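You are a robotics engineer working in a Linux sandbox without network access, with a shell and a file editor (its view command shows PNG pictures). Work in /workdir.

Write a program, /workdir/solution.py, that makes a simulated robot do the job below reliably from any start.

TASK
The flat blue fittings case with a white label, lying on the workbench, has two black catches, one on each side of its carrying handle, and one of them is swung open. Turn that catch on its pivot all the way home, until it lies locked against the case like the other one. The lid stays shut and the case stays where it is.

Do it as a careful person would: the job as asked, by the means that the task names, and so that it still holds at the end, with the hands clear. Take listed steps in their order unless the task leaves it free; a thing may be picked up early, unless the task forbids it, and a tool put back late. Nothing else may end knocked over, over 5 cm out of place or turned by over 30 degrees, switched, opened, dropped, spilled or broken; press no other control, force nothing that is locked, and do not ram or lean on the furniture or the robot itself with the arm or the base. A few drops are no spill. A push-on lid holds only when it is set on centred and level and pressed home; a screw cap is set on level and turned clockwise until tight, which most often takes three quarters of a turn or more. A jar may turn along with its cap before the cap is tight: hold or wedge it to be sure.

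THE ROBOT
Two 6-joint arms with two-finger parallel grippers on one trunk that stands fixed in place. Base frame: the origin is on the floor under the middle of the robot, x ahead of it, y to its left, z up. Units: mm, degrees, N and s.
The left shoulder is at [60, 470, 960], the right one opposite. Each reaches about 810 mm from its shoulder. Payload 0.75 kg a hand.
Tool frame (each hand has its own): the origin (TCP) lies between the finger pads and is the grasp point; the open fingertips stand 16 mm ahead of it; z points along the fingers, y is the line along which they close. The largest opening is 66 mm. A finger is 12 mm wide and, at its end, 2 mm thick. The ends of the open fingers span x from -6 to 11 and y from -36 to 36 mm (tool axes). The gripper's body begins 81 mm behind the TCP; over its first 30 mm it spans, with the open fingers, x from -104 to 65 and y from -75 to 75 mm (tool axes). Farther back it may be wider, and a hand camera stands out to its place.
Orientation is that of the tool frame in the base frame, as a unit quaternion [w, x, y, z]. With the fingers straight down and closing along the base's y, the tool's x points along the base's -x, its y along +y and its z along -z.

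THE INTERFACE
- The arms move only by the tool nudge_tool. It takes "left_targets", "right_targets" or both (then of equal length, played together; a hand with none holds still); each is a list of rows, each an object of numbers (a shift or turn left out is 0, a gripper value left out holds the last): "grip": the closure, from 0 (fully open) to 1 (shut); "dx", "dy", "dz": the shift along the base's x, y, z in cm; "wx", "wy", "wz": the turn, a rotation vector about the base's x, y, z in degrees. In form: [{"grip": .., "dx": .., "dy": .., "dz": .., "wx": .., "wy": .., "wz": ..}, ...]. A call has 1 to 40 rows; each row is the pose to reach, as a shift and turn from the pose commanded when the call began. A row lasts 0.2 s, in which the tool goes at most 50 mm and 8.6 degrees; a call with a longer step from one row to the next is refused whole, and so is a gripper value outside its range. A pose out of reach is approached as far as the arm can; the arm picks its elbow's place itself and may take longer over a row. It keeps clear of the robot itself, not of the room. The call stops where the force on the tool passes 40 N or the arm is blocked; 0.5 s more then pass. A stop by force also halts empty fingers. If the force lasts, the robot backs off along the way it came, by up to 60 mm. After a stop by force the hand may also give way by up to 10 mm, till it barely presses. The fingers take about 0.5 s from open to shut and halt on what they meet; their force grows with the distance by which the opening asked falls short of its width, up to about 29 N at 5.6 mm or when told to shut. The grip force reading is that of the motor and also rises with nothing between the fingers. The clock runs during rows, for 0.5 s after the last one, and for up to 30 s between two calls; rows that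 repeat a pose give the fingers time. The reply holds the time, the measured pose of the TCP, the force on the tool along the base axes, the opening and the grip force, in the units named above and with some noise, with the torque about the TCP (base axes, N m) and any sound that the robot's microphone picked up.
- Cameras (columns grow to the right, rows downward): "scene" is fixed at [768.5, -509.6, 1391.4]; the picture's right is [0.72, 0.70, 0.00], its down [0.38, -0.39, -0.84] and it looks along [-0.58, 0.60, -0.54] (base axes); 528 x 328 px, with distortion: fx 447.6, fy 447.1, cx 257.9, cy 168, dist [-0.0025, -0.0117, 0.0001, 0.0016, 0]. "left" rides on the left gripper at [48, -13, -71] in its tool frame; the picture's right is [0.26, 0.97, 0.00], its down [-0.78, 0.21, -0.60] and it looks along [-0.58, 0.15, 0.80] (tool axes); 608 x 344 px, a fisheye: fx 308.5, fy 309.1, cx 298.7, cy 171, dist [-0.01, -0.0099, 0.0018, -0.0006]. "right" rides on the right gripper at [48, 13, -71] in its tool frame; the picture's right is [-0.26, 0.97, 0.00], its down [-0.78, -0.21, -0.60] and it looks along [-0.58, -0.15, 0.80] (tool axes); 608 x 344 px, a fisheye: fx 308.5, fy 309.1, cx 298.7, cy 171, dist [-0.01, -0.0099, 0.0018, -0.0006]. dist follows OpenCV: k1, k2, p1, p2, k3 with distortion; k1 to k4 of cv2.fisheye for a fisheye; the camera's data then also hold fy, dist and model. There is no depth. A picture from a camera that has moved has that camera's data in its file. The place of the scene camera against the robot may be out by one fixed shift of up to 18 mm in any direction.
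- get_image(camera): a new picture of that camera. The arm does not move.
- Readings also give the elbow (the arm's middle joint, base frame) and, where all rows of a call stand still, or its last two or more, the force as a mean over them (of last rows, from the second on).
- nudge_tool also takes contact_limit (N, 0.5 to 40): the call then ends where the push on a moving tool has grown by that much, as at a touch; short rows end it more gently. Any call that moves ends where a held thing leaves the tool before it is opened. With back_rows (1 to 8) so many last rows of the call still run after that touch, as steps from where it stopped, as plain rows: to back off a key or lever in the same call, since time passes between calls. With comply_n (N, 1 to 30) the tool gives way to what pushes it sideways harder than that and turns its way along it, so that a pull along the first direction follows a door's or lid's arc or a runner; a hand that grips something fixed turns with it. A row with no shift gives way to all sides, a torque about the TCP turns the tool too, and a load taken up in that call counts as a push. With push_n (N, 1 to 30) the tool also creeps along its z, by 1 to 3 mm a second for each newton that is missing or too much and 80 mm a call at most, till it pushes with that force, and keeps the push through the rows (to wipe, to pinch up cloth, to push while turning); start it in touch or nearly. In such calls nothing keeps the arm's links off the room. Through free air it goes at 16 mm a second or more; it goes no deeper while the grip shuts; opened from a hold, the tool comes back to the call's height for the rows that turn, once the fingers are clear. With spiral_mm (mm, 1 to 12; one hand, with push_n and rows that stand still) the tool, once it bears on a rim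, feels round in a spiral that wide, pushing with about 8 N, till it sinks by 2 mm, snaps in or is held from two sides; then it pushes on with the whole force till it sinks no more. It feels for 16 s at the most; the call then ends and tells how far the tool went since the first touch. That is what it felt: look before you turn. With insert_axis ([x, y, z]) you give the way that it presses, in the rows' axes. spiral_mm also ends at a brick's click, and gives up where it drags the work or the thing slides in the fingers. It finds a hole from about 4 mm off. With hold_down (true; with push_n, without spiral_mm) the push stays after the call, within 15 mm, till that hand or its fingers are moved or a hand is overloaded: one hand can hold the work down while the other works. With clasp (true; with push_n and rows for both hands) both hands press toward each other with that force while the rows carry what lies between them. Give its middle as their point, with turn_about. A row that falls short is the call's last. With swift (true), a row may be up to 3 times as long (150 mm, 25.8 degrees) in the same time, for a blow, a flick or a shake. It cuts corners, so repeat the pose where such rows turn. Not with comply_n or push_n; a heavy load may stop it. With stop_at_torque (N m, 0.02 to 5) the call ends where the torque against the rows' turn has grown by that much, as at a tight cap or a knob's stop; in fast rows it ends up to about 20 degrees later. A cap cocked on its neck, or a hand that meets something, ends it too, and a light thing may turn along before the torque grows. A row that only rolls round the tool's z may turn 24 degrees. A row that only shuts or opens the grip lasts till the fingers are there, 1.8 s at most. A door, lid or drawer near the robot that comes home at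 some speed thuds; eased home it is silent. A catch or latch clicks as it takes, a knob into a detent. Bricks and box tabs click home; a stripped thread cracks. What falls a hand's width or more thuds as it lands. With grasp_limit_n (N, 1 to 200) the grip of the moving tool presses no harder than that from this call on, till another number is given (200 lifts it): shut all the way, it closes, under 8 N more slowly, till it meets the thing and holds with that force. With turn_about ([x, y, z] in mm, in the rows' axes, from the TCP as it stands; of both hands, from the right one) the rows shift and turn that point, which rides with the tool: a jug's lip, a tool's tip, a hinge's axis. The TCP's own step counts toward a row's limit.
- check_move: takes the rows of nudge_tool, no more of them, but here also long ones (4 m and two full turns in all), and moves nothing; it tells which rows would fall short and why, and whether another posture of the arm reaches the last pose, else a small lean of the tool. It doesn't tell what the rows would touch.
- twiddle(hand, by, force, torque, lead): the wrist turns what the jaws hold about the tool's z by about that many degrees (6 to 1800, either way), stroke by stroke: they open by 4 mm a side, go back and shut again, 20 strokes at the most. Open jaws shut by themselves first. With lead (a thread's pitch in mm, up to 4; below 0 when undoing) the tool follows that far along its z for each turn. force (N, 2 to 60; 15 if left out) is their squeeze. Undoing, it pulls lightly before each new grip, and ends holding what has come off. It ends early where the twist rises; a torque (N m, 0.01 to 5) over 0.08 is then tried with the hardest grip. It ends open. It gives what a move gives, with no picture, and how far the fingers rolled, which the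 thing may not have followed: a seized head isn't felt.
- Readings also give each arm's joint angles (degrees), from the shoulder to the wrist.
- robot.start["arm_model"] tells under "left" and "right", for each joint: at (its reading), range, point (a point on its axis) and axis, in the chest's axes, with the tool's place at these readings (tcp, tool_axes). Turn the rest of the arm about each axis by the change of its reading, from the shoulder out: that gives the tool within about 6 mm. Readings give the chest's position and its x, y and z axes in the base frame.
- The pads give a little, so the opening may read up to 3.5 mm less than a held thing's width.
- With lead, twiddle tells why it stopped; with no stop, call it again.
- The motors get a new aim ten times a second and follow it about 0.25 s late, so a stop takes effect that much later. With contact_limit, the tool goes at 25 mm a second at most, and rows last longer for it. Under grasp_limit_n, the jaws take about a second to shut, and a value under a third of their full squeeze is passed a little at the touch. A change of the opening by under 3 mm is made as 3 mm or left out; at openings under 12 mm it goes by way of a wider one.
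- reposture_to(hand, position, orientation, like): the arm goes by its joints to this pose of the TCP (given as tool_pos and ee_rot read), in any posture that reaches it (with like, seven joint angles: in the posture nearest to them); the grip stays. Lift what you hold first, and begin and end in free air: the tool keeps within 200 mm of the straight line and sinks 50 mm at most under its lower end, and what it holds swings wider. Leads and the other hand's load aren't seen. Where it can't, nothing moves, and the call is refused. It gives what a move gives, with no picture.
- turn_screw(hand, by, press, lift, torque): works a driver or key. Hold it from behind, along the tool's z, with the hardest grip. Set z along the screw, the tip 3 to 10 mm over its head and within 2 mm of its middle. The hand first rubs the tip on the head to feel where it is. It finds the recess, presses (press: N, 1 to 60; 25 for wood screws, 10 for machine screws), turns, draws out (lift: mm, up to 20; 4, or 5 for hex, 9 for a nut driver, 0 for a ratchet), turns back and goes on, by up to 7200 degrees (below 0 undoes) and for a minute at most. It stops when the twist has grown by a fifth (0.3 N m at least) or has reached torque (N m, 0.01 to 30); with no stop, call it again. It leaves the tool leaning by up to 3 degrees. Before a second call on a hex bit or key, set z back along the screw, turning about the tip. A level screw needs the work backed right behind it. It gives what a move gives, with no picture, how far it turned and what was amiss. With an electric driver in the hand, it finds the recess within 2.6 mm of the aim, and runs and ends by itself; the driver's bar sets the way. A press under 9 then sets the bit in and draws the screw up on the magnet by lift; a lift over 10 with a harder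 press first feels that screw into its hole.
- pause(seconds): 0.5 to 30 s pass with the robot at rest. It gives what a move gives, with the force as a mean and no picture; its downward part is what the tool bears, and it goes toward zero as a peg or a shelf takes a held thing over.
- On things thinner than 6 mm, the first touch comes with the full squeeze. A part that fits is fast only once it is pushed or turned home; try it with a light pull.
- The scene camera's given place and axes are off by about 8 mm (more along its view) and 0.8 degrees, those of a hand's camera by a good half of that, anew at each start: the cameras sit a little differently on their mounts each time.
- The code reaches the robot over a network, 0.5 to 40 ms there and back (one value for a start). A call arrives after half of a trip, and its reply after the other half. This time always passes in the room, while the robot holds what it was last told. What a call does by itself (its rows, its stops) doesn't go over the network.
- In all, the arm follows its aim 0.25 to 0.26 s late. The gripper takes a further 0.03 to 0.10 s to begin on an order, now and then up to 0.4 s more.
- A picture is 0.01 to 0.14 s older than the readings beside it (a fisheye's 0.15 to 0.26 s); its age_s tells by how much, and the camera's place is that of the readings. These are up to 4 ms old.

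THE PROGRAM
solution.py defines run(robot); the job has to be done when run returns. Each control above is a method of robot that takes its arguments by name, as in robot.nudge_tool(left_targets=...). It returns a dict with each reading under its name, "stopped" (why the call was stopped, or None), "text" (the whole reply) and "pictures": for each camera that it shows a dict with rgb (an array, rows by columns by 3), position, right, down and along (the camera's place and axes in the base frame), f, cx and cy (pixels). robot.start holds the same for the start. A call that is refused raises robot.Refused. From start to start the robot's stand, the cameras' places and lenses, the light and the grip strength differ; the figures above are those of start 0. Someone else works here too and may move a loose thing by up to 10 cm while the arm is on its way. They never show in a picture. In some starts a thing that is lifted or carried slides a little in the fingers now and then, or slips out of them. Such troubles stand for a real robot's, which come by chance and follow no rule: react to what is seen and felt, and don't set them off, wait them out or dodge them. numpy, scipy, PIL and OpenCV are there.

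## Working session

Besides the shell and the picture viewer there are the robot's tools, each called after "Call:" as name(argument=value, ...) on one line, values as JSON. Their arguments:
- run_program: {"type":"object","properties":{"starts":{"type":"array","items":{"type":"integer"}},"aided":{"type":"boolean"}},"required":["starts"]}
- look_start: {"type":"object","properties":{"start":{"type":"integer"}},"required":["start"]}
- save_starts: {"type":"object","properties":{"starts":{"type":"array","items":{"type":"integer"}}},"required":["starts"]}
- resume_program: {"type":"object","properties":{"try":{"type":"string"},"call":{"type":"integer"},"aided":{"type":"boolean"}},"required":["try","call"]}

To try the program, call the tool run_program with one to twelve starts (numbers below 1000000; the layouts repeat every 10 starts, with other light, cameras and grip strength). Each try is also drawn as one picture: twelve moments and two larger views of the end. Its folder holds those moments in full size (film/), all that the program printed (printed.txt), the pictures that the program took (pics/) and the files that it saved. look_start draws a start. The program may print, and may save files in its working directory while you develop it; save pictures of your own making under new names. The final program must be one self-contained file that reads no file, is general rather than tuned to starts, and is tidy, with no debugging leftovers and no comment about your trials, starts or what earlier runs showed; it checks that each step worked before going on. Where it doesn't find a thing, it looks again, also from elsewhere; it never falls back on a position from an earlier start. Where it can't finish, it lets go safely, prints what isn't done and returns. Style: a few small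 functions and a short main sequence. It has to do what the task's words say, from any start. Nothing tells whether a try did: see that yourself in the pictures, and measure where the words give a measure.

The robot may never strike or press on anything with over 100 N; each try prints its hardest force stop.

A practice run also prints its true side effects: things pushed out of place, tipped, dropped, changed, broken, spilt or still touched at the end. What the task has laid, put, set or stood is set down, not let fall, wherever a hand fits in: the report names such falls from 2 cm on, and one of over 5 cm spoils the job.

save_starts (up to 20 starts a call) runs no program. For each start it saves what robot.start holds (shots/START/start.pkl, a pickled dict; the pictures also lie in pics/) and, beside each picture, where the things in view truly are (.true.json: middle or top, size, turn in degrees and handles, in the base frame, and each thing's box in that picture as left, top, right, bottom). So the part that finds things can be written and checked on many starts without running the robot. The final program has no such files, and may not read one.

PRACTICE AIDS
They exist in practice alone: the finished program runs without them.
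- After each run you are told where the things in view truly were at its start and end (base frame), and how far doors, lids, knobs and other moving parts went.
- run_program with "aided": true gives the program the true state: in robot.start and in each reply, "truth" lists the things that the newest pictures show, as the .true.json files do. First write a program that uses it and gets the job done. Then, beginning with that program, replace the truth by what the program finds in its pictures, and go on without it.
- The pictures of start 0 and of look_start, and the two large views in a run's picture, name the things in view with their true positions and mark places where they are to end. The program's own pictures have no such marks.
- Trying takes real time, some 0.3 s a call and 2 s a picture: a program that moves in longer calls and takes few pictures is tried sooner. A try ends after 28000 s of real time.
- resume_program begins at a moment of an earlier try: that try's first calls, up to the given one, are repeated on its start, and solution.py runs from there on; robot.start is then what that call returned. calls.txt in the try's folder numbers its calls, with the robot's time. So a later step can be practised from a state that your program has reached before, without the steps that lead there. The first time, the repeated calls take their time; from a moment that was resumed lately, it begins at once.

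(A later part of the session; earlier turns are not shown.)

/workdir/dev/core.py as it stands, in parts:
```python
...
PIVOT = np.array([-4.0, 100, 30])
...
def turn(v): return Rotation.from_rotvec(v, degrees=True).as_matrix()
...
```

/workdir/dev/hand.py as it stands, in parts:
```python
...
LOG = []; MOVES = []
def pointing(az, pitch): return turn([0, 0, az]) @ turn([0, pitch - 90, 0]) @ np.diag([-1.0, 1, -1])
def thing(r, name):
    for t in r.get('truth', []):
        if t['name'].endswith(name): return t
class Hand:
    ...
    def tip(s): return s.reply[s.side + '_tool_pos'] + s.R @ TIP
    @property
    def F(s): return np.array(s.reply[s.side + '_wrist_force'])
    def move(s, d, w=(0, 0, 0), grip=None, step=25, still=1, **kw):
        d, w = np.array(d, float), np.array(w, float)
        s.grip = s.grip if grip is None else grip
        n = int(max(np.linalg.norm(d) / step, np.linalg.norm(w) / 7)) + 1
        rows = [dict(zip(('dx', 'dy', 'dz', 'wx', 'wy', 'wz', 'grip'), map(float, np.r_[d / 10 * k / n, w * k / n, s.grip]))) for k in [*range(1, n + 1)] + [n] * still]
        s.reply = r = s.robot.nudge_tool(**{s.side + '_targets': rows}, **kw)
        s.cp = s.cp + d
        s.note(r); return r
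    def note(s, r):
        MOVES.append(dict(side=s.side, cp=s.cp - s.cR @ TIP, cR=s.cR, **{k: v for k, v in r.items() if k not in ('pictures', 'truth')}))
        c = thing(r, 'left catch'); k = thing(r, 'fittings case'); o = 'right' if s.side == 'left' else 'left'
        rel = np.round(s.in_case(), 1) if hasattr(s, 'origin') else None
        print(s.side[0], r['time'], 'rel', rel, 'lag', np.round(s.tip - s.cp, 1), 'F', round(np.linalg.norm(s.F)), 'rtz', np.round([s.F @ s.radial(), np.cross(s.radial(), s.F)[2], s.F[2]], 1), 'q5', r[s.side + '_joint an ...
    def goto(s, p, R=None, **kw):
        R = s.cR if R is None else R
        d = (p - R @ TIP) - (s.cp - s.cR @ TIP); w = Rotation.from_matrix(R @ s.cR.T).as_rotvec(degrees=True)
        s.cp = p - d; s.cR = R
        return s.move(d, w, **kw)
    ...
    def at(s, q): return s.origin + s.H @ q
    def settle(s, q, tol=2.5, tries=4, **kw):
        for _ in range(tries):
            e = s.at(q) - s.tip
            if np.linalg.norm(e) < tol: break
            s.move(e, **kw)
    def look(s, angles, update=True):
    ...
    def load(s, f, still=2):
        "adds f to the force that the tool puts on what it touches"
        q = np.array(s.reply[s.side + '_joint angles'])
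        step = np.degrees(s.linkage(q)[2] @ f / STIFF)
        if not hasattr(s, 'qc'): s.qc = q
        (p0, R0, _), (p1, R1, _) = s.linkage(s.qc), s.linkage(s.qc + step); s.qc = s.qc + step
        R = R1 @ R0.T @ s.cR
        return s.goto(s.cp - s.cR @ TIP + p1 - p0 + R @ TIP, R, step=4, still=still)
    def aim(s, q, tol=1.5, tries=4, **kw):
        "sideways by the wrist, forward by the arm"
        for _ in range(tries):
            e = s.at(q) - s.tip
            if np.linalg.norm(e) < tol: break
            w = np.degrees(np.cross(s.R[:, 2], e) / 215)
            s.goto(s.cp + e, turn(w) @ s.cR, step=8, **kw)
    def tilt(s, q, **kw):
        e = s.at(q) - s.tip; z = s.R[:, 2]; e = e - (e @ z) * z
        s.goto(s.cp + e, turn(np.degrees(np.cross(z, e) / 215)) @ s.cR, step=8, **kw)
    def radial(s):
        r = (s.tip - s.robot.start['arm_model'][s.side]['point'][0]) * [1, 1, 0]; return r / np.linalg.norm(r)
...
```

```bash
cd /workdir; cat runs/011*/printed.txt | cut -c1-200; ls runs/011*/pics | grep png
```

```text
l 1.6 rel None lag [ 2.  -4.  -1.6] F 17 rtz [15.6 -1.4  5.4] q5 96.7 w 66.0 0.1 | 70.0 ([687.0, -150.0], -90.0)  {}
r 4.1 rel [-123.3   69.   123.9] lag [ 0.7 -1.   3.9] F 6 rtz [-1.1  0.2  5.6] q5 43.2 w 66.0 0.1 | 70.0 ([687.0, -150.0], -90.0)  {}
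mount [ 47.1  11.6 -75.5] 0.7549538030793189
  LOOK right 302 420 tip in case [-120.2   63.5  124.7] diff to expected [ 3.1 -5.5  0.8] origin [ 599.2 -140.   859.2] rot [-0.8 -0.6  2.2]
r 6.5 rel [-98.3  86.8  52.8] lag [-4.1 -5.3 -2.2] F 17 rtz [-16.   -5.2   4.3] q5 43.3 w 66.0 0.1 | 70.0 ([687.0, -150.0], -90.0)  {}
mount [ 47.1  11.6 -75.8] 0.740099925179741
  LOOK right 466 545 tip in case [-97.8  87.9  54.5] diff to expected [0.5 1.1 1.7] origin [ 598.8 -141.   857.6] rot [-1.  -0.5  2.1]
r 8.9 rel [-79.   93.2  36. ] lag [-4.9 -3.  -2. ] F 17 rtz [-16.4  -1.6   5.2] q5 42.2 w 0.0 20.5 | 70.0 ([687.0, -150.0], -90.0)  {}
r 10.0 rel [-65.8  97.5  31.2] lag [-4.7 -2.5 -2.7] F 17 rtz [-16.3  -1.9   3.8] q5 41.0 w 0.0 20.2 | 70.0 ([687.0, -150.0], -90.0)  {}
  LOOK right 393 445 tip in case [-66.1  99.   31.3] diff to expected [-0.3  1.4  0.1] origin [ 599.3 -142.3  857.5] rot [-0.9 -0.7  2.3]
r 11.2 rel [-53.7  98.3  26.9] lag [-4.4 -3.2 -1.8] F 19 rtz [-18.2  -2.5   4.1] q5 40.1 w 0.0 20.2 | 70.0 ([687.0, -150.0], -90.0)  {}
r 12.4 rel [-42.2 100.3  21.4] lag [-4.6 -2.9 -2.4] F 18 rtz [-17.6  -2.3   4.5] q5 39.2 w 0.0 19.9 | 70.0 ([687.0, -150.0], -90.0)  {}
r 13.5 rel [-36.8 102.   32.6] lag [-5.3 -1.2 -4.5] F 19 rtz [-18.6  -4.2   3.9] q5 40.8 w 0.0 20.4 | 59.7 ([689.0, -150.0], -90.0)  {}
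r 14.8 rel [-29.4 100.7  51.6] lag [-4.7 -0.7 -2.1] F 9 rtz [-7.7 -1.7  4. ] q5 43.7 w 0.0 20.5 | 28.9 ([689.0, -150.0], -90.0)  {}
r 16.0 rel [-26.7  99.4  60.4] lag [-5.2 -1.1 -4.4] F 16 rtz [-15.   -3.1   4. ] q5 45.4 w 0.0 19.9 | 19.0 ([689.0, -150.0], -90.0)  {}
r 16.9 rel [-23.7  99.8  69.1] lag [-4.  -0.8 -3.4] F 15 rtz [-13.7  -2.8   4.8] q5 46.7 w 0.0 20.6 | 5.5 ([689.0, -150.0], -90.0)  {}
  LOOK right 363 474 tip in case [-25.  100.   69.1] diff to expected [-1.3  0.2 -0.1] origin [ 599.  -143.   857.5] rot [-1.2 -0.6  1.3]
r 18.1 rel [-51.8  79.4  74.1] lag [ -0.3  -2.  -23.4] F 21 rtz [19.3  4.4 -7.8] q5 48.6 w 0.0 20.2 | 5.5 ([689.0, -150.0], -90.0)  {}
r 19.3 rel [-52.2  77.9 117.3] lag [ -0.7  -3.5 -25.2] F 9 rtz [-2.3 -0.1 -8.3] q5 47.1 w 0.0 20.6 | 5.5 ([689.0, -150.0], -90.0)  {}
r 21.5 rel [-31.5  87.5 100.1] lag [-15.7  -3.9 -13.1] F 2 rtz [-2.3 -0.9 -0.6] q5 3.8 w 66.0 0.0 | 5.5 ([689.0, -150.0], -90.0)  {}
  LOOK right 209 280 tip in case [-32.   86.5  98.9] diff to expected [-0.5 -1.  -1.2] origin [ 601.1 -141.3  858.7] rot [-0.4 -0.4  2.4]
r 22.7 rel [-20.5  94.5  96.9] lag [-14.4  -7.1   8.7] F 15 rtz [-12.2   0.1   7.9] q5 3.8 w 36.0 0.0 | 5.5 ([689.0, -150.0], -90.0)  {}
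  LOOK right 232 296 tip in case [-20.5  95.4  97.6] diff to expected [0.  0.9 0.8] origin [ 601.4 -142.1  858. ] rot [-0.7 -0.6  2.5]
r 23.9 rel [ -4.6 109.8  76.1] lag [-18.4  -3.4   8.6] F 16 rtz [-12.1   1.4  10. ] q5 3.3 w 36.0 0.0 | 5.4 ([689.0, -150.0], -90.0)  {}
r 24.9 rel [ -3.3 110.3  75.8] lag [-21.2   0.8   8.2] F 16 rtz [-11.6   2.4  10.1] q5 2.6 w 36.3 1.1 | 5.4 ([689.0, -150.0], -90.0)  {}
  LOOK right 229 313 tip in case [ -2.6 113.6  75.4] diff to expected [ 0.7  3.3 -0.4] origin [ 594.6 -145.7  858.4] rot [-0.5 -0.3 -0.6]
r 26.1 rel [ -0.8 112.6  75.4] lag [-20.6   5.1  12.2] F 12 rtz [-8.3  5.2  6.5] q5 2.0 w 36.3 0.7 | 5.3 ([691.0, -151.0], -91.0)  {}
r 27.3 rel [  1.5 108.8  74.4] lag [-18.4   5.9  15.2] F 4 rtz [1.1 3.3 0.5] q5 2.0 w 36.3 1.0 | 5.5 ([694.0, -155.0], -91.0)  {}
r 28.4 rel [  0.8 106.2  70. ] lag [-17.5   5.2  14.8] F 8 rtz [ 7.3 -1.9 -0.5] q5 2.6 w 36.6 1.3 | 5.4 ([694.0, -155.0], -91.0)  {}
r 29.5 rel [  0.7 105.4  69.2] lag [-16.5   4.5  18.1] F 9 rtz [ 7.7 -1.8  4. ] q5 3.5 w 37.0 2.2 | 5.4 ([694.0, -155.0], -91.0)  {}
r 30.7 rel [  0.7 104.9  68.9] lag [-15.4   3.6  21.8] F 10 rtz [ 7.6 -2.   6.4] q5 4.2 w 37.0 1.8 | 5.4 ([694.0, -155.0], -91.0)  {}
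r 31.8 rel [  0.9 104.7  69. ] lag [-14.2   2.6  25.8] F 10 rtz [ 6.2 -1.2  7.8] q5 5.0 w 37.0 2.0 | 5.4 ([694.0, -155.0], -91.0)  {}
  LOOK right 150 211 tip in case [ -7.9 106.8  71.9] diff to expected [-8.8  2.1  3. ] origin [ 603.  -148.   855.5] rot [-0.6 -0.7 -0.8]
r 33.9 rel [  0.8 104.2  68.1] lag [-11.5   5.4  43.2] F 14 rtz [ 5.1 -0.4 13.4] q5 5.2 w 37.0 2.3 | 5.5 ([694.0, -155.0], -91.0)  {}
r 35.8 rel [  0.5 103.8  67.6] lag [-7.6  8.  61.3] F 15 rtz [ 5.2 -1.6 14.1] q5 5.2 w 37.3 3.2 | 5.5 ([694.0, -155.0], -91.0)  {}
r 37.7 rel [  0.8 103.1  67.1] lag [-4.8 12.9 78.6] F 23 rtz [ 1.4  0.5 22.7] q5 5.0 w 37.6 4.5 | 5.5 ([694.0, -155.0], -91.0)  {}
r 39.1 rel [  0.7 102.9  66.9] lag [-1.1 12.5 84.9] F 26 rtz [11.3 -2.2 23.4] q5 4.8 w 38.0 5.5 | 5.5 ([694.0, -155.0], -91.0)  {}
r 45.2 rel [  0.6 102.3  67.3] lag [-1.2 11.8 85.3] F 26 rtz [ 9.  -4.3 24. ] q5 4.8 w 36.0 10.7 | 5.0 ([694.0, -155.0], -90.0)  {}
r 51.4 rel [ -0.9 102.7  67.9] lag [-2.7 12.2 85.9] F 25 rtz [ 1.7 -1.1 24.5] q5 4.3 w 32.7 11.5 | 5.0 ([694.0, -155.0], -90.0)  {}
r 57.5 rel [ -1.8 103.6  68.9] lag [-3.6 13.1 86.9] F 26 rtz [ 2.9 -4.6 25.4] q5 4.3 w 29.0 14.3 | 4.4 ([694.0, -155.0], -90.0)  {}
r 59.0 rel [-5.3 98.8 40.6] lag [-7.1  8.3 58.7] F 17 rtz [ 2.3 -2.5 17.1] q5 3.4 w 21.4 7.8 | 70.0 ([716.0, -170.0], -94.0)  {'heard': 'click'}
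time: 59.0
left_tool_pos: [238.1, 191.8, 1096.5]
left_ee_rot: [-0.003, 0.0, 1.0, 0.005]
left_wrist_force: [3.1, -4.0, 2.6]
left_mean force: [2.29, -3.42, 1.47]
left_ft_torque: [0.07, 0.07, 0.01]
left_width: 66.0
left_grasp_force: 0.0
left_joint angles: [57.4, -4.7, 0.0, 88.6, 0.0, 96.9, 57.4]
left_elbow: [79.1, 441.0, 1264.0]
right_tool_pos: [579.5, -55.2, 906.4]
right_ee_rot: [0.51, -0.445, 0.734, 0.055]
right_wrist_force: [3.4, -0.5, 17.1]
right_mean force: [3.68, -0.07, 18.9]
right_ft_torque: [-0.05, -0.28, 0.22]
right_width: 21.4
right_grasp_force: 7.8
right_joint angles: [39.1, 38.5, 0.0, 83.0, -153.7, 3.4, 129.4]
right_elbow: [241.1, -323.1, 1157.9]
right joints allow a turn about the tool's z of: [60.0, -320.0]
chest position: [-0.1, 0.2, 960.0]
chest axes: [[1.0, 0.0, 0.0003], [0.0, 1.0, -0.0002], [-0.0003, 0.0002, 1.0]]
heard: click
  LOOK right 29 232 tip in case [-28.3  99.4  63. ] diff to expected [-23.1   0.6  22.4] origin [ 582.7 -150.   836.1] rot [ -8.3 -29.6 -19.7]
000_left.png
000_right.png
000_scene.png
003_right.png
006_right.png
009_right.png
017_right.png
022_right.png
024_right.png
028_right.png
036_right.png
049_right.png
```

```bash
cd /workdir; python3 - <<'E'
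s=open('/workdir/dev/hand.py').read()
s=s.replace("""np.array(s.reply[s.side + '_wrist_force'])""","""np.array(s.reply.get(s.side + '_mean force', s.reply[s.side + '_wrist_force']))""")
s=s.replace("""r['stopped'] or '', {""","""r['stopped'] or '', 'REACH' if 'out of reach' in r['text'] else '', 'other', np.round(np.linalg.norm(r[o + '_wrist_force'])), {""")
s=s.replace("""        s.cp = s.cp + d
""","""        s.cp = s.cp + d
        if r['stopped']: s.cp, s.cR = s.tip, s.R
""")
open('/workdir/dev/hand.py','w').write(s)
E
cat > dev/ex9.py <<'E'
def run(robot):
    np.set_printoptions(suppress=True)
    a=Hand(robot,'right'); l=Hand(robot,'left')
    l.move([-30,80,30])
    a.origin=np.array(thing(robot.start,'left catch')['pivot'])-PIVOT; a.H=np.eye(3)
    ang={1:70,-1:0}
    P=PIVOT
    a.goto(a.at(P+[-120,-30,90]),pointing(5,30)); a.look(ang)
    a.goto(a.at(P+[-90,-8,25]),pointing(5,25)); a.look(ang)
    a.goto(a.at(P+[-70,-4,8]),grip=1); a.aim(P+[-62,-3,2],tries=2); a.look(ang)
    a.aim(P+[-50,-1,-4],tries=1); a.aim(P+[-39,0,-8],tries=2)
    for q in ([-37,0,6],[-30,0,20],[-21,0,32],[-17,0,37]):
        a.tilt(P+q)
    ang={1:5,-1:0}
    a.look(ang)
    a.goto(a.at([-60,70,125]),pointing(10,35))
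    a.goto(a.at([20,27,110]),pointing(20,45)); a.settle([25,30,88],tries=2)
    for i in range(12):
        r=a.move([0,0,-5])
        if a.tip[2]-a.cp[2]>3: break
    for i in range(6):
        e=a.F-(6*a.radial()+[0,0,30])
        a.load(e*min(.8,5/np.linalg.norm(e)))
    l.origin,l.H=a.origin,a.H; l.reply=a.reply
    R=pointing(-30,28)@turn([0,0,-7])
    T=np.array([-13.5,152.5-33*R[1,1],67])+[33*R[0,1],0,33*R[2,1]]
    print('T',T,R[:,1])
    l.goto(l.at(T-110*R[:,2]),R); l.look(ang)
    l.goto(l.at(T-55*R[:,2])); l.look(ang)
    l.aim(T-20*R[:,2],tries=2); l.look(ang)
    l.aim(T-2*R[:,2],tries=3); l.look(ang,False)
    for w in (62,58,54,50,46,42):
        r=l.move([0,0,0],grip=1-w/66,still=0)
        if 'click' in r['text']: break
    l.look({1:0,-1:0},False)
    l.move([0,0,0],grip=0,still=0); l.move(-50*R[:,2]); l.look({1:0,-1:0},False)
    pickle.dump(MOVES,open('moves.pkl','wb'))
    pickle.dump(LOG,open('log.pkl','wb'))
E
cat dev/core.py dev/hand.py dev/ex9.py > solution.py
```

```text
(no output)
```

Call:
run_program(starts=[4], aided=true)

```text
start 4: the program ran to its end; ended at 54 s after 47 calls; force stops 1, the hardest at 40 N; side effects: case copper lid is still touched; picture: runs/012_start4/film.png
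truly, at the start (base frame, mm): copper fittings case left catch middle [571.0, -50.0, 890.0], turned to 70.0 degrees (shut 0.0, open 70.0); copper fittings case right catch middle [588.0, -250.0, 913.0], turned to 0.0 degrees (shut 0.0, open 70.0); copper fittings case lid middle [708.0, -150.0, 923.0], turned to -0.0 degrees (shut 0.0, open 110.0); fittings case middle [687.0, -150.0, 887.0], turned -90.0 degrees; second clamp jaw middle [691.0, -387.0, 871.0], turned to -0.0 degrees (shut 0.0, open 36.0); aluminium foot block middle [650.0, 180.0, 870.0], turned -87.0 degrees; spring clamp middle [699.0, -416.0, 870.0], turned 2.0 degrees
truly, at the end (base frame, mm): copper fittings case left catch middle [595.0, -58.0, 912.0], turned to 5.5 degrees (shut 0.0, open 70.0); copper fittings case lid middle [713.0, -163.0, 923.0], turned to -0.0 degrees (shut 0.0, open 110.0); fittings case middle [692.0, -162.0, 887.0], turned -93.0 degrees; copper fittings case right catch middle [588.0, -258.0, 913.0], turned to 0.0 degrees (shut 0.0, open 70.0); aluminium foot block middle [650.0, 180.0, 870.0], turned -87.0 degrees; second clamp jaw middle [691.0, -387.0, 871.0], turned to -0.0 degrees (shut 0.0, open 36.0); spring clamp middle [873.0, -20.0, 870.0], turned -85.0 degrees; spring clamp middle [699.0, -416.0, 870.0], turned 2.0 degrees; aluminium foot block middle [650.0, 300.0, 870.0], turned -89.0 degrees; first clamp jaw middle [902.0, -11.0, 871.0], turned to -0.0 degrees (shut 0.0, open 36.0); third clamp jaw middle [703.0, -480.0, 871.0], turned to -0.0 degrees (shut 0.0, open 36.0); foam backer rod offcut middle [895.0, -370.0, 878.0]; vacuum pump switch middle [1000.0, -145.0, 954.0], turned to -0.0 degrees (shut 0.0, open 44.0); spring clamp middle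 [707.0, -509.0, 870.0], turned -6.0 degrees; drill chuck middle [910.0, 220.0, 1034.0], turned to 0.0 degrees (shut 0.0, open 360.0); spring clamp middle [788.0, 365.0, 870.0], turned -2.0 degrees
truly, parts that move: copper fittings case left catch turns from 0 (shut) to 70 (open) degrees: 70 at the start, 4.6 to 70 on the way, 5.5 at the end; copper fittings case right catch turns from 0 (shut) to 70 (open) degrees: 0 at the start, 0 to 0 on the way, 0 at the end; copper fittings case lid turns from 0 (shut) to 110 (open) degrees: -0 at the start, -0 to -0 on the way, -0 at the end; second clamp jaw turns from 0 (shut) to 36 (open) degrees: -0 at the start, -0 to -0 on the way, -0 at the end; first clamp jaw turns from 0 (shut) to 36 (open) degrees: -0 at the start, -0 to -0 on the way, -0 at the end; second top drawer slides from 0 (shut) to 315 (open) mm: 0 at the start, 0 to 0 on the way, 0 at the end; third clamp jaw turns from 0 (shut) to 36 (open) degrees: -0 at the start, -0 to -0 on the way, -0 at the end; vacuum pump switch turns from 0 (shut) to 44 (open) degrees: -0 at the start, -0 to -0 on the way, -0 at the end
9] rot [-3.7  3.4  3.9]
l 42.2 rel [-15.6 130.8  73.3] lag [-2.9  1.6 -6.4] F 17 rtz [-15.2   0.5   7.4] q5 13.3 w 66.0 0.0 | 5.5 ([686.0, -152.0], -90.0)   other 10.0 {}
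l 43.1 rel [-14.3 131.   72.2] lag [-3.1  0.6 -7. ] F 17 rtz [-15.4   2.4   7.3] q5 13.6 w 66.0 0.0 | 5.5 ([686.0, -152.0], -90.0)   other 9.0 {}
  LOOK left 266 367 tip in case [-13.5 132.2  72.1] diff to expected [ 0.8  1.2 -0.2] origin [ 616.4 -134.5  857.1] rot [-3.6  3.9  3.7]
l 44.6 rel [ -3.3 122.3  63.9] lag [-6.  -1.4 -7.4] F 21 rtz [-20.3   1.1   6.3] q5 13.9 w 66.0 0.0 | 5.3 ([686.0, -152.0], -90.0)   other 9.0 {}
l 45.5 rel [ -2.8 121.8  63.2] lag [-8.3 -3.9 -8.6] F 24 rtz [-22.2   2.1   8. ] q5 14.9 w 66.0 0.0 | 4.8 ([686.0, -152.0], -90.0)   other 11.0 {}
l 46.5 rel [ -1.9 121.4  62.6] lag [ -9.8  -6.7 -10.4] F 25 rtz [-23.6   1.    7.1] q5 15.5 w 66.0 0.1 | 4.6 ([687.0, -153.0], -90.0)   other 10.0 {}
  LOOK left 303 426 tip in case [ -1.8 122.3  63.2] diff to expected [0.1 0.9 0.5] origin [ 615.7 -135.5  856.6] rot [-3.7  3.6  3.4]
l 47.3 rel [ -1.4 121.6  62.6] lag [ -9.3  -6.4 -10.4] F 21 rtz [-20.1   0.5   6.8] q5 15.7 w 63.4 3.6 | 4.7 ([688.0, -154.0], -90.0)   other 10.0 {}
l 48.2 rel [ -1.3 122.2  61.7] lag [ -9.2  -5.8 -11.3] F 19 rtz [-18.6   0.1   4.9] q5 15.8 w 59.4 3.2 | 4.9 ([688.0, -155.0], -91.0)   other 11.0 {}
l 49.2 rel [ -0.3 122.4  62.2] lag [ -8.3  -5.5 -10.8] F 17 rtz [-16.2  -1.2   5.6] q5 15.8 w 55.4 3.5 | 4.8 ([689.0, -157.0], -91.0)   other 9.0 {}
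l 50.1 rel [  1.1 123.4  62.4] lag [ -6.9  -4.5 -10.6] F 18 rtz [-16.5  -0.    5.9] q5 15.8 w 50.8 3.2 | 4.8 ([691.0, -159.0], -92.0)   other 10.0 {}
l 51.0 rel [  1.2 124.1  61.4] lag [ -6.9  -3.8 -11.6] F 14 rtz [-12.8  -1.8   4.3] q5 15.8 w 46.9 2.8 | 5.0 ([691.0, -161.0], -92.0)   other 9.0 {}
l 51.8 rel [  2.2 124.6  61.6] lag [ -5.9  -3.1 -11.4] F 12 rtz [-11.3  -0.1   3.4] q5 16.0 w 42.9 2.6 | 4.9 ([692.0, -162.0], -93.0)   other 10.0 {}
  LOOK left 254 416 tip in case [ -7.6 131.8  62.7] diff to expected [-9.7  7.1  1.1] origin [ 620.8 -141.6  856. ] rot [-3.9  3.   1.2]
l 52.9 rel [  6.4 128.6  62.5] lag [ -1.9   1.1 -10.5] F 11 rtz [-10.6   0.9   4. ] q5 16.0 w 65.7 0.0 | 5.5 ([692.0, -162.0], -93.0)   other 11.0 {}
l 54.0 rel [-27.9 153.1  66.5] lag [  0.5   1.3 -30. ] F 22 rtz [19.8 -1.4 -8.5] q5 16.0 w 65.7 0.1 | 5.5 ([692.0, -162.0], -93.0)   other 10.0 {}
  LOOK left 173 428 tip in case [-35.  154.2  72.8] diff to expected [-7.1  1.1  6.3] origin [ 617.  -137.   850.8] rot [-3.8 -4.6  1.2]
```

```bash
cd /workdir; cat runs/012*/printed.txt | cut -c1-200 | head -32; ls runs/012*/pics | grep png
```

```text
l 1.6 rel None lag [ 2.  -4.  -1.6] F 17 rtz [15.6 -1.4  5.4] q5 96.7 w 66.0 0.1 | 70.0 ([687.0, -150.0], -90.0)   other 1.0 {}
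r 4.1 rel [-123.2   68.8  123.7] lag [ 0.8 -1.2  3.7] F 6 rtz [-0.2  0.2  5.7] q5 46.7 w 66.0 0.1 | 70.0 ([687.0, -150.0], -90.0)   other 14.0 {}
mount [ 47.1  11.6 -75.5] 0.7440709504840626
  LOOK right 285 404 tip in case [-120.2   63.1  124.8] diff to expected [ 3.  -5.7  1.1] origin [ 599.2 -139.9  858.9] rot [-0.9 -0.6  2.1]
r 6.6 rel [-98.9  87.4  52.9] lag [-4.7 -4.7 -2.1] F 18 rtz [-16.5  -5.5   4.1] q5 46.2 w 66.0 0.1 | 70.0 ([687.0, -150.0], -90.0)   other 12.0 {}
mount [ 47.4  11.6 -76.3] 0.7273332737511993
  LOOK right 442 517 tip in case [-98.1  88.5  54.2] diff to expected [0.9 1.1 1.3] origin [ 598.4 -141.   857.6] rot [-0.9 -0.5  2.1]
r 8.8 rel [-79.2  92.8  36.5] lag [-5.1 -3.4 -1.5] F 18 rtz [-16.8  -2.1   5.1] q5 45.4 w 0.0 20.5 | 70.0 ([687.0, -150.0], -90.0)   other 10.0 {}
r 10.0 rel [-65.2  97.6  31.2] lag [-4.3 -2.8 -2.3] F 17 rtz [-16.7  -2.3   3.7] q5 43.7 w 0.0 20.2 | 70.0 ([687.0, -150.0], -90.0)   other 10.0 {}
  LOOK right 372 435 tip in case [-65.3  99.1  31.1] diff to expected [-0.1  1.6 -0.1] origin [ 598.9 -142.3  857.7] rot [-1.  -0.7  2.3]
r 11.2 rel [-54.   99.   26.5] lag [-4.3 -2.8 -1.8] F 19 rtz [-18.8  -3.    3.8] q5 42.9 w 0.0 20.2 | 70.0 ([687.0, -150.0], -90.0)   other 10.0 {}
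r 12.4 rel [-42.4  99.5  22. ] lag [-3.7 -3.2 -1.8] F 20 rtz [-19.2  -2.8   4.7] q5 42.1 w 0.0 20.4 | 70.0 ([687.0, -150.0], -90.0)   other 9.0 {}
r 13.5 rel [-37.6 102.   32.1] lag [-4.5 -1.6 -3.9] F 11 rtz [-9.8 -1.2  4.1] q5 43.1 w 0.0 20.4 | 61.8 ([688.0, -150.0], -90.0)   other 10.0 {}
r 14.8 rel [-31.5 100.6  48.9] lag [-5.  -1.3 -3.8] F 16 rtz [-15.5  -3.3   4.4] q5 45.8 w 0.0 20.4 | 34.8 ([688.0, -150.0], -90.0)   other 8.0 {}
r 16.0 rel [-27.  100.3  63.1] lag [-4.6 -0.8 -3.4] F 19 rtz [-17.8  -3.8   4.5] q5 48.0 w 0.0 20.2 | 18.4 ([688.0, -150.0], -90.0)   other 8.0 {}
r 16.9 rel [-25.5  99.3  68.8] lag [-4.3 -1.1 -2.6] F 14 rtz [-11.9  -2.7   5.9] q5 49.0 w 0.0 19.9 | 5.5 ([688.0, -150.0], -90.0)   other 7.0 {}
  LOOK right 379 509 tip in case [-26.4  99.4  68.8] diff to expected [-0.9  0.  -0.1] origin [ 598.2 -142.8  857.8] rot [-1.2 -0.5  1.4]
r 18.6 rel [-63.4  70.6  98.2] lag [ -3.4   0.5 -26.8] F 9 rtz [-1.  -1.2 -9.1] q5 38.8 w 0.0 20.8 | 5.5 ([688.0, -150.0], -90.0)   other 7.0 {}
r 20.1 rel [ 15.7  25.3 107.5] lag [-4.3 -1.9 -2.5] F 25 rtz [-24.3  -0.9  -4.6] q5 36.2 w 0.0 20.5 | 5.5 ([688.0, -150.0], -90.0)   other 7.0 {}
r 21.0 rel [23.9 29.5 86.8] lag [-5.4 -2.3 -3.7] F 22 rtz [-22.2  -0.1  -0.7] q5 35.5 w 0.0 19.9 | 5.5 ([688.0, -150.0], -90.0)   other 7.0 {}
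r 22.0 rel [25.5 30.7 87. ] lag [-3.8 -1.1  1.6] F 7 rtz [-5.6 -0.1  4.5] q5 34.7 w 0.0 20.9 | 5.5 ([688.0, -150.0], -90.0)   other 7.0 {}
r 22.9 rel [27.  31.3 84.7] lag [-2.3 -0.5  4.2] F 8 rtz [5.5 1.5 6.2] q5 34.0 w 0.0 20.7 | 5.5 ([688.0, -150.0], -90.0)   other 7.0 {}
r 24.8 rel [26.9 30.9 80.6] lag [ 2.1 -0.1 17. ] F 11 rtz [-6.8 -1.4  8.3] q5 33.6 w 0.0 20.6 | 5.5 ([688.0, -150.0], -90.0)   other 7.0 {}
r 26.8 rel [26.9 30.7 80.5] lag [ 5.9  4.  33.2] F 13 rtz [ 1.3  0.  13. ] q5 33.6 w 0.0 20.7 | 5.5 ([688.0, -150.0], -90.0)   other 5.0 {}
r 28.7 rel [26.2 30.2 80.4] lag [10.2  6.6 50. ] F 20 rtz [ 7.2 -1.1 19.1] q5 33.9 w 0.0 20.3 | 5.5 ([688.0, -150.0], -90.0)   other 5.0 {}
r 30.0 rel [25.5 31.4 81.2] lag [0. 0. 0.] F 8 rtz [7.8 0.7 2. ] q5 33.8 w 0.0 0.1 | 5.5 ([687.0, -151.0], -90.0) stopped in row 4 (right hand): the force on the tool passed its limit at 40 N (the rea
r 31.9 rel [25.2 31.4 80.6] lag [ 4.9  2.4 15.2] F 23 rtz [21.7  1.9  8.5] q5 33.6 w 0.0 0.1 | 5.5 ([687.0, -151.0], -90.0)   other 5.0 {}
r 33.4 rel [24.5 31.3 80.5] lag [ 7.9  2.2 25.6] F 14 rtz [11.7  0.1  8. ] q5 33.3 w 0.0 0.0 | 5.5 ([687.0, -152.0], -90.0)   other 5.0 {}
T [  1.24189638 123.19014985  63.44905997] [ 0.44672413  0.88817728 -0.10760424]
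l 37.0 rel [-84.4 174.7 109.6] lag [-1.6  2.9 -5.5] F 15 rtz [-14.9  -0.3   3.9] q5 17.7 w 66.0 0.0 | 5.5 ([686.0, -152.0], -90.0)   other 11.0 {}
mount [ 45.4  -9.3 -65.4] 0.750994463832503
  LOOK left 229 324 tip in case [-98.2 166.4 112.5] diff to expected [-13.8  -8.3   2.9] origin [ 618.2 -130.   854.9] rot [-3.2  3.2  3.7]
000_left.png
000_right.png
000_scene.png
003_right.png
006_right.png
009_right.png
017_right.png
034_left.png
036_left.png
040_left.png
044_left.png
052_left.png
056_left.png
```

```bash
cd /workdir; python3 - <<'E'
s=open('/workdir/dev/ex9.py').read()
s=s.replace("""    a.goto(a.at([20,27,110]),pointing(20,45)); a.settle([25,30,88],tries=2)
""","""    a.goto(a.at([16,0,105]),pointing(12,36)); a.settle([20,0,85],tries=2)
""")
s=s.replace("""    for i in range(12):
        r=a.move([0,0,-5])
        if a.tip[2]-a.cp[2]>3: break
    for i in range(6):
        e=a.F-(6*a.radial()+[0,0,30])
        a.load(e*min(.8,5/np.linalg.norm(e)))
""","""    for i in range(12):
        z=a.tip[2]; r=a.move([0,0,-5])
        if z-a.tip[2]<1.5 and a.F[2]>7: break
    for i in range(8):
        a.load(np.array([0,0,-min(5,31-a.F[2])]))
        if a.F[2]>28: break
""")
s=s.replace("T=np.array([-13.5,152.5-33*R[1,1],67])+[33*R[0,1],0,33*R[2,1]]","Y=turn([0,0,-3.7])@R[:,1]; T=np.array([-18.5,152.5-33*Y[1],67])+[33*Y[0],0,33*Y[2]]")
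s=s.replace("l.aim(T-2*R[:,2],tries=3)","l.aim(T-2*R[:,2],tries=2)")
open('/workdir/dev/ex9.py','w').write(s)
E
cat dev/core.py dev/hand.py dev/ex9.py > solution.py
```

```text
(no output)
```

Call:
run_program(starts=[4], aided=true)

```text
start 4: the program ran to its end; ended at 53 s after 47 calls; force stops 0; side effects: case copper lid is still touched; picture: runs/013_start4/film.png
truly, at the start (base frame, mm): copper fittings case left catch middle [571.0, -50.0, 890.0], turned to 70.0 degrees (shut 0.0, open 70.0); copper fittings case right catch middle [588.0, -250.0, 913.0], turned to 0.0 degrees (shut 0.0, open 70.0); copper fittings case lid middle [708.0, -150.0, 923.0], turned to -0.0 degrees (shut 0.0, open 110.0); fittings case middle [687.0, -150.0, 887.0], turned -90.0 degrees; second clamp jaw middle [691.0, -387.0, 871.0], turned to -0.0 degrees (shut 0.0, open 36.0); aluminium foot block middle [650.0, 180.0, 870.0], turned -87.0 degrees; spring clamp middle [699.0, -416.0, 870.0], turned 2.0 degrees
truly, at the end (base frame, mm): copper fittings case left catch middle [594.0, -52.0, 912.0], turned to 5.5 degrees (shut 0.0, open 70.0); copper fittings case lid middle [714.0, -155.0, 923.0], turned to -0.0 degrees (shut 0.0, open 110.0); copper fittings case right catch middle [591.0, -252.0, 913.0], turned to 0.0 degrees (shut 0.0, open 70.0); fittings case middle [693.0, -154.0, 887.0], turned -91.0 degrees; aluminium foot block middle [650.0, 180.0, 870.0], turned -87.0 degrees; second clamp jaw middle [691.0, -387.0, 871.0], turned to -0.0 degrees (shut 0.0, open 36.0); spring clamp middle [699.0, -416.0, 870.0], turned 2.0 degrees; spring clamp middle [873.0, -20.0, 870.0], turned -85.0 degrees; first clamp jaw middle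 [902.0, -11.0, 871.0], turned to -0.0 degrees (shut 0.0, open 36.0); third clamp jaw middle [703.0, -480.0, 871.0], turned to -0.0 degrees (shut 0.0, open 36.0); foam backer rod offcut middle [895.0, -370.0, 878.0]; spring clamp middle [707.0, -509.0, 870.0], turned -6.0 degrees; vacuum pump switch middle [1000.0, -145.0, 954.0], turned to -0.0 degrees (shut 0.0, open 44.0); drill chuck middle [910.0, 220.0, 1034.0], turned to 0.0 degrees (shut 0.0, open 360.0); spring clamp middle [788.0, 365.0, 870.0], turned -2.0 degrees; pillar drill switch middle [840.0, 220.0, 1174.0], turned to -0.0 degrees (shut 0.0, open 44.0)
truly, parts that move: copper fittings case left catch turns from 0 (shut) to 70 (open) degrees: 70 at the start, 4.4 to 70 on the way, 5.5 at the end; copper fittings case right catch turns from 0 (shut) to 70 (open) degrees: 0 at the start, 0 to 0 on the way, 0 at the end; copper fittings case lid turns from 0 (shut) to 110 (open) degrees: -0 at the start, -0 to -0 on the way, -0 at the end; second clamp jaw turns from 0 (shut) to 36 (open) degrees: -0 at the start, -0 to -0 on the way, -0 at the end; first clamp jaw turns from 0 (shut) to 36 (open) degrees: -0 at the start, -0 to -0 on the way, -0 at the end; second top drawer slides from 0 (shut) to 315 (open) mm: 0 at the start, 0 to 0 on the way, 0 at the end; vacuum pump switch turns from 0 (shut) to 44 (open) degrees: -0 at the start, -0 to -0 on the way, -0 at the end; third clamp jaw turns from 0 (shut) to 36 (open) degrees: -0 at the start, -0 to -0 on the way, -0 at the end
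 other 31.0 {}
mount [ 45.4  -9.3 -65.7] 0.7584161296238926
  LOOK left 260 392 tip in case [-45.5 154.2  84.5] diff to expected [ 1.2  3.2 -2.6] origin [ 619.9 -129.8  857.1] rot [-3.6  3.4  3.5]
l 41.7 rel [-17.2 134.   70. ] lag [-2.9  3.4 -4.9] F 18 rtz [-16.2   1.1   7.1] q5 12.9 w 66.0 0.0 | 5.5 ([688.0, -150.0], -90.0)   other 30.0 {}
l 42.8 rel [-16.  132.6  73.2] lag [-1.7  3.1 -4.5] F 10 rtz [-8.5  0.   4.8] q5 12.5 w 66.0 0.2 | 5.5 ([688.0, -150.0], -90.0)   other 31.0 {}
  LOOK left 257 359 tip in case [-15.9 134.   73.3] diff to expected [0.1 1.3 0.1] origin [ 619.5 -131.2  857. ] rot [-3.8  4.   3.3]
l 44.2 rel [ -6.  123.5  64.6] lag [-4.1  1.3 -4.3] F 19 rtz [-17.6   3.4   5.7] q5 12.7 w 66.0 0.0 | 5.5 ([688.0, -150.0], -90.0)   other 31.0 {}
l 45.2 rel [ -3.1 124.9  64.1] lag [-3.8  1.2 -4.6] F 20 rtz [-18.3   3.3   7. ] q5 13.2 w 66.0 0.1 | 5.3 ([688.0, -150.0], -90.0)   other 31.0 {}
  LOOK left 283 391 tip in case [ -2.3 125.8  64.1] diff to expected [ 0.8  0.9 -0.1] origin [ 618.4 -132.1  857. ] rot [-3.7  3.8  3.2]
l 46.2 rel [ -4.2 123.4  64.2] lag [-4.8 -0.4 -4.5] F 17 rtz [-15.1   1.4   6.5] q5 13.2 w 62.4 0.6 | 5.2 ([688.0, -150.0], -90.0)   other 31.0 {}
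l 47.0 rel [ -4.2 123.9  63.8] lag [-4.8  0.1 -4.9] F 16 rtz [-15.    1.4   5.9] q5 13.4 w 60.1 4.9 | 4.7 ([688.0, -150.0], -90.0)   other 31.0 {}
l 47.7 rel [ -3.7 124.9  63.5] lag [-4.4  1.1 -5.2] F 18 rtz [-16.5   1.6   5.7] q5 13.5 w 56.4 7.1 | 4.4 ([689.0, -150.0], -91.0)   other 31.0 {}
l 48.6 rel [ -3.  125.6  63. ] lag [-3.8  1.9 -5.8] F 22 rtz [-20.8   2.7   6.6] q5 13.8 w 52.8 6.5 | 4.5 ([690.0, -151.0], -91.0)   other 31.0 {}
l 49.6 rel [ -1.6 126.8  63.1] lag [-2.4  3.2 -5.6] F 18 rtz [-16.4   0.5   6.4] q5 13.6 w 48.5 6.8 | 4.5 ([692.0, -153.0], -91.0)   other 31.0 {}
l 50.5 rel [ -1.2 127.5  62.6] lag [-2.1  3.9 -6.1] F 20 rtz [-18.9   2.4   6.4] q5 13.6 w 44.6 5.6 | 4.7 ([693.0, -154.0], -91.0)   other 31.0 {}
  LOOK left 258 414 tip in case [ -6.  131.3  62.9] diff to expected [-4.8  3.8  0.3] origin [ 622.1 -134.9  856.7] rot [-3.9  3.1  2.3]
l 51.6 rel [ -0.2 126.6  65. ] lag [-1.   3.1 -3.7] F 10 rtz [-8.7  1.1  4.9] q5 13.4 w 65.3 0.1 | 5.5 ([693.0, -154.0], -91.0)   other 32.0 {}
l 52.7 rel [-35.8 149.8  65.6] lag [  0.4   2.1 -26.6] F 21 rtz [18.7 -1.1 -9.3] q5 13.4 w 65.3 0.2 | 5.5 ([693.0, -154.0], -91.0)   other 32.0 {}
  LOOK left 311 483 tip in case [-42.8 150.2  66.8] diff to expected [-7.1  0.4  1.2] origin [ 624.1 -132.   855.8] rot [-3.5  3.3  2.4]
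```

```bash
cd /workdir; cat runs/013*/printed.txt | cut -c1-200 | sed -n 18,42p; ls runs/013*/pics | grep png
```

```text
  LOOK right 373 496 tip in case [-25.6 100.7  68.1] diff to expected [-0.8 -0.1  0.1] origin [ 598.9 -142.7  857.6] rot [-1.2 -0.6  1.3]
r 19.8 rel [-63.7  68.4 100.3] lag [ -3.6  -1.7 -24.7] F 10 rtz [ 6.9  1.8 -6.5] q5 38.8 w 0.0 20.6 | 5.5 ([688.0, -150.0], -90.0)   other 7.0 {}
r 21.5 rel [ 12.9  -3.3 101.3] lag [-3.  -3.4 -3.7] F 18 rtz [-18.2  -0.6   0. ] q5 26.9 w 0.0 20.3 | 5.5 ([688.0, -150.0], -90.0)   other 7.0 {}
r 22.4 rel [18.2  0.4 85.2] lag [-4.8 -3.  -3.5] F 18 rtz [-18.1  -1.8   2.8] q5 25.9 w 0.0 20.9 | 5.5 ([688.0, -150.0], -90.0)   other 7.0 {}
r 23.4 rel [20.   0.8 83.4] lag [-3.  -2.6 -0.3] F 9 rtz [-7.9 -0.   4.3] q5 25.4 w 0.0 20.9 | 5.5 ([688.0, -150.0], -90.0)   other 7.0 {}
r 24.3 rel [21.4  1.5 81.4] lag [-1.6 -1.9  2.8] F 7 rtz [-4.4 -0.2  5.1] q5 25.0 w 0.0 20.4 | 5.5 ([688.0, -150.0], -90.0)   other 6.0 {}
r 25.2 rel [22.7  2.8 81.4] lag [-0.4 -0.5  7.7] F 7 rtz [-1.7  0.8  7. ] q5 24.5 w 0.0 20.2 | 5.5 ([688.0, -150.0], -90.0)   other 6.0 {}
r 26.2 rel [23.7  3.5 81.4] lag [ 0.6  0.2 12.7] F 9 rtz [0.4 0.  9. ] q5 24.0 w 0.0 20.2 | 5.5 ([688.0, -150.0], -90.0)   other 5.0 {}
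r 27.9 rel [23.3  5.1 81.1] lag [ 3.2  4.2 28.2] F 17 rtz [ 8.8  2.9 13.8] q5 23.4 w 0.0 20.6 | 5.5 ([688.0, -150.0], -90.0)   other 6.0 {}
r 29.7 rel [22.6  4.6 80.9] lag [ 5.8  6.3 43.6] F 19 rtz [ 3.5  1.5 18.7] q5 23.5 w 0.0 20.5 | 5.5 ([688.0, -150.0], -90.0)   other 5.0 {}
r 31.4 rel [22.5  3.9 80.6] lag [ 9.3  8.4 58.8] F 26 rtz [ 5.2  0.6 25.3] q5 23.6 w 0.0 20.2 | 5.5 ([688.0, -150.0], -90.0)   other 5.0 {}
r 33.1 rel [21.6  4.1 80.6] lag [12.5 11.7 74. ] F 33 rtz [ 7.6  3.  31.7] q5 23.6 w 0.0 20.7 | 5.5 ([688.0, -150.0], -90.0)   other 4.0 {}
T [ -1.89739907 124.20257137  63.44905997] [ 0.44672413  0.88817728 -0.10760424]
l 36.5 rel [-89.  175.9 114.1] lag [-3.   3.1 -1. ] F 15 rtz [-14.4  -0.3   4.1] q5 17.2 w 66.0 0.1 | 5.5 ([688.0, -150.0], -90.0)   other 32.0 {}
mount [ 45.4  -9.3 -65.7] 0.7512019765221564
  LOOK left 216 302 tip in case [-105.3  163.9  117.3] diff to expected [-16.3 -12.    3.1] origin [ 619.8 -126.9  854.5] rot [-3.2  3.2  3.1]
l 38.7 rel [-46.7 151.   87.2] lag [-2.8  2.4 -2.1] F 17 rtz [-16.4   0.    4.9] q5 13.5 w 66.0 0.1 | 5.5 ([688.0, -150.0], -90.0)   other 31.0 {}
mount [ 45.4  -9.3 -65.7] 0.7584161296238926
  LOOK left 260 392 tip in case [-45.5 154.2  84.5] diff to expected [ 1.2  3.2 -2.6] origin [ 619.9 -129.8  857.1] rot [-3.6  3.4  3.5]
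l 41.7 rel [-17.2 134.   70. ] lag [-2.9  3.4 -4.9] F 18 rtz [-16.2   1.1   7.1] q5 12.9 w 66.0 0.0 | 5.5 ([688.0, -150.0], -90.0)   other 30.0 {}
l 42.8 rel [-16.  132.6  73.2] lag [-1.7  3.1 -4.5] F 10 rtz [-8.5  0.   4.8] q5 12.5 w 66.0 0.2 | 5.5 ([688.0, -150.0], -90.0)   other 31.0 {}
  LOOK left 257 359 tip in case [-15.9 134.   73.3] diff to expected [0.1 1.3 0.1] origin [ 619.5 -131.2  857. ] rot [-3.8  4.   3.3]
l 44.2 rel [ -6.  123.5  64.6] lag [-4.1  1.3 -4.3] F 19 rtz [-17.6   3.4   5.7] q5 12.7 w 66.0 0.0 | 5.5 ([688.0, -150.0], -90.0)   other 31.0 {}
l 45.2 rel [ -3.1 124.9  64.1] lag [-3.8  1.2 -4.6] F 20 rtz [-18.3   3.3   7. ] q5 13.2 w 66.0 0.1 | 5.3 ([688.0, -150.0], -90.0)   other 31.0 {}
  LOOK left 283 391 tip in case [ -2.3 125.8  64.1] diff to expected [ 0.8  0.9 -0.1] origin [ 618.4 -132.1  857. ] rot [-3.7  3.8  3.2]
000_left.png
000_right.png
000_scene.png
003_right.png
006_right.png
010_right.png
019_right.png
035_left.png
037_left.png
041_left.png
044_left.png
052_left.png
056_left.png
```

```bash
cd /workdir; sed -n 28,48p runs/013_start4/calls.txt; grep -o "w [0-9.]* [0-9.]*" runs/005*/printed.txt | head -3; grep -i grasp runs/00[3-6]*/printed.txt | head
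cat > solution.py <<'E'
import numpy as np
def thing(r, name):
    for t in r.get('truth', []):
        if t['name'].endswith(name): return t
def run(robot):
    r=robot.start; print([k for k in r])
    p=np.array(r['right_tool_pos']); rad=(p-[60,-470,0])*[1,1,0]; L=np.linalg.norm(rad); rad/=L; tan=np.array([-rad[1],rad[0],0])
    for i in range(16):
        d=tan*8-rad*(8*8*(i+.5)/L)
        row=dict(dx=d[0]/10,dy=d[1]/10,wz=float(np.degrees(8/L)))
        r=robot.nudge_tool(right_targets=[{k:v/2 for k,v in row.items()}]+[row]*4)
        F=np.array(r['right_mean force']); k=thing(r,'fittings case'); q=np.array(r['right_tool_pos'])-p
        print(i,np.round([F@rad,F@tan,F[2]],1),np.round([q@rad,q@tan,q[2]],1),k and (k['centre'],k['yaw']),r['stopped'])
        if r['stopped']: break
E
```

```text
28 36.5 s nudge_tool
29 36.5 s get_image
30 38.7 s nudge_tool
31 38.8 s get_image
32 41.7 s nudge_tool
33 42.8 s nudge_tool
34 42.8 s get_image
35 44.2 s nudge_tool
36 45.2 s nudge_tool
37 45.2 s get_image
38 46.2 s nudge_tool
39 47.0 s nudge_tool
40 47.7 s nudge_tool
41 48.6 s nudge_tool
42 49.6 s nudge_tool
43 50.5 s nudge_tool
44 50.5 s get_image
45 51.6 s nudge_tool
46 52.7 s nudge_tool
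47 52.7 s get_image
runs/003_start0/printed.txt:left_grasp_force: 0.1
runs/003_start0/printed.txt:right_grasp_force: 0.1
runs/003_start0/printed.txt:['stopped', 'text', 'time', 'left_tool_pos', 'left_ee_rot', 'left_wrist_force', 'left_ft_torque', 'left_width', 'left_grasp_force', 'left_joint angles', 'left_elbow', 'right_tool_pos', 'right_ee_rot', 'right_wrist_force', 'right_ft_torque', 'right_width', 'right_grasp_force', 'right_joint angles', 'right_elbow', "right joints allow a turn about the tool's z of", 'chest position', 'chest axes', 'truth', 'pictures']
runs/006_start4/printed.txt:left_grasp_force: 0.0
runs/006_start4/printed.txt:right_grasp_force: 20.2
runs/006_start4/printed.txt:left_grasp_force: 0.0
runs/006_start4/printed.txt:right_grasp_force: 20.6
```

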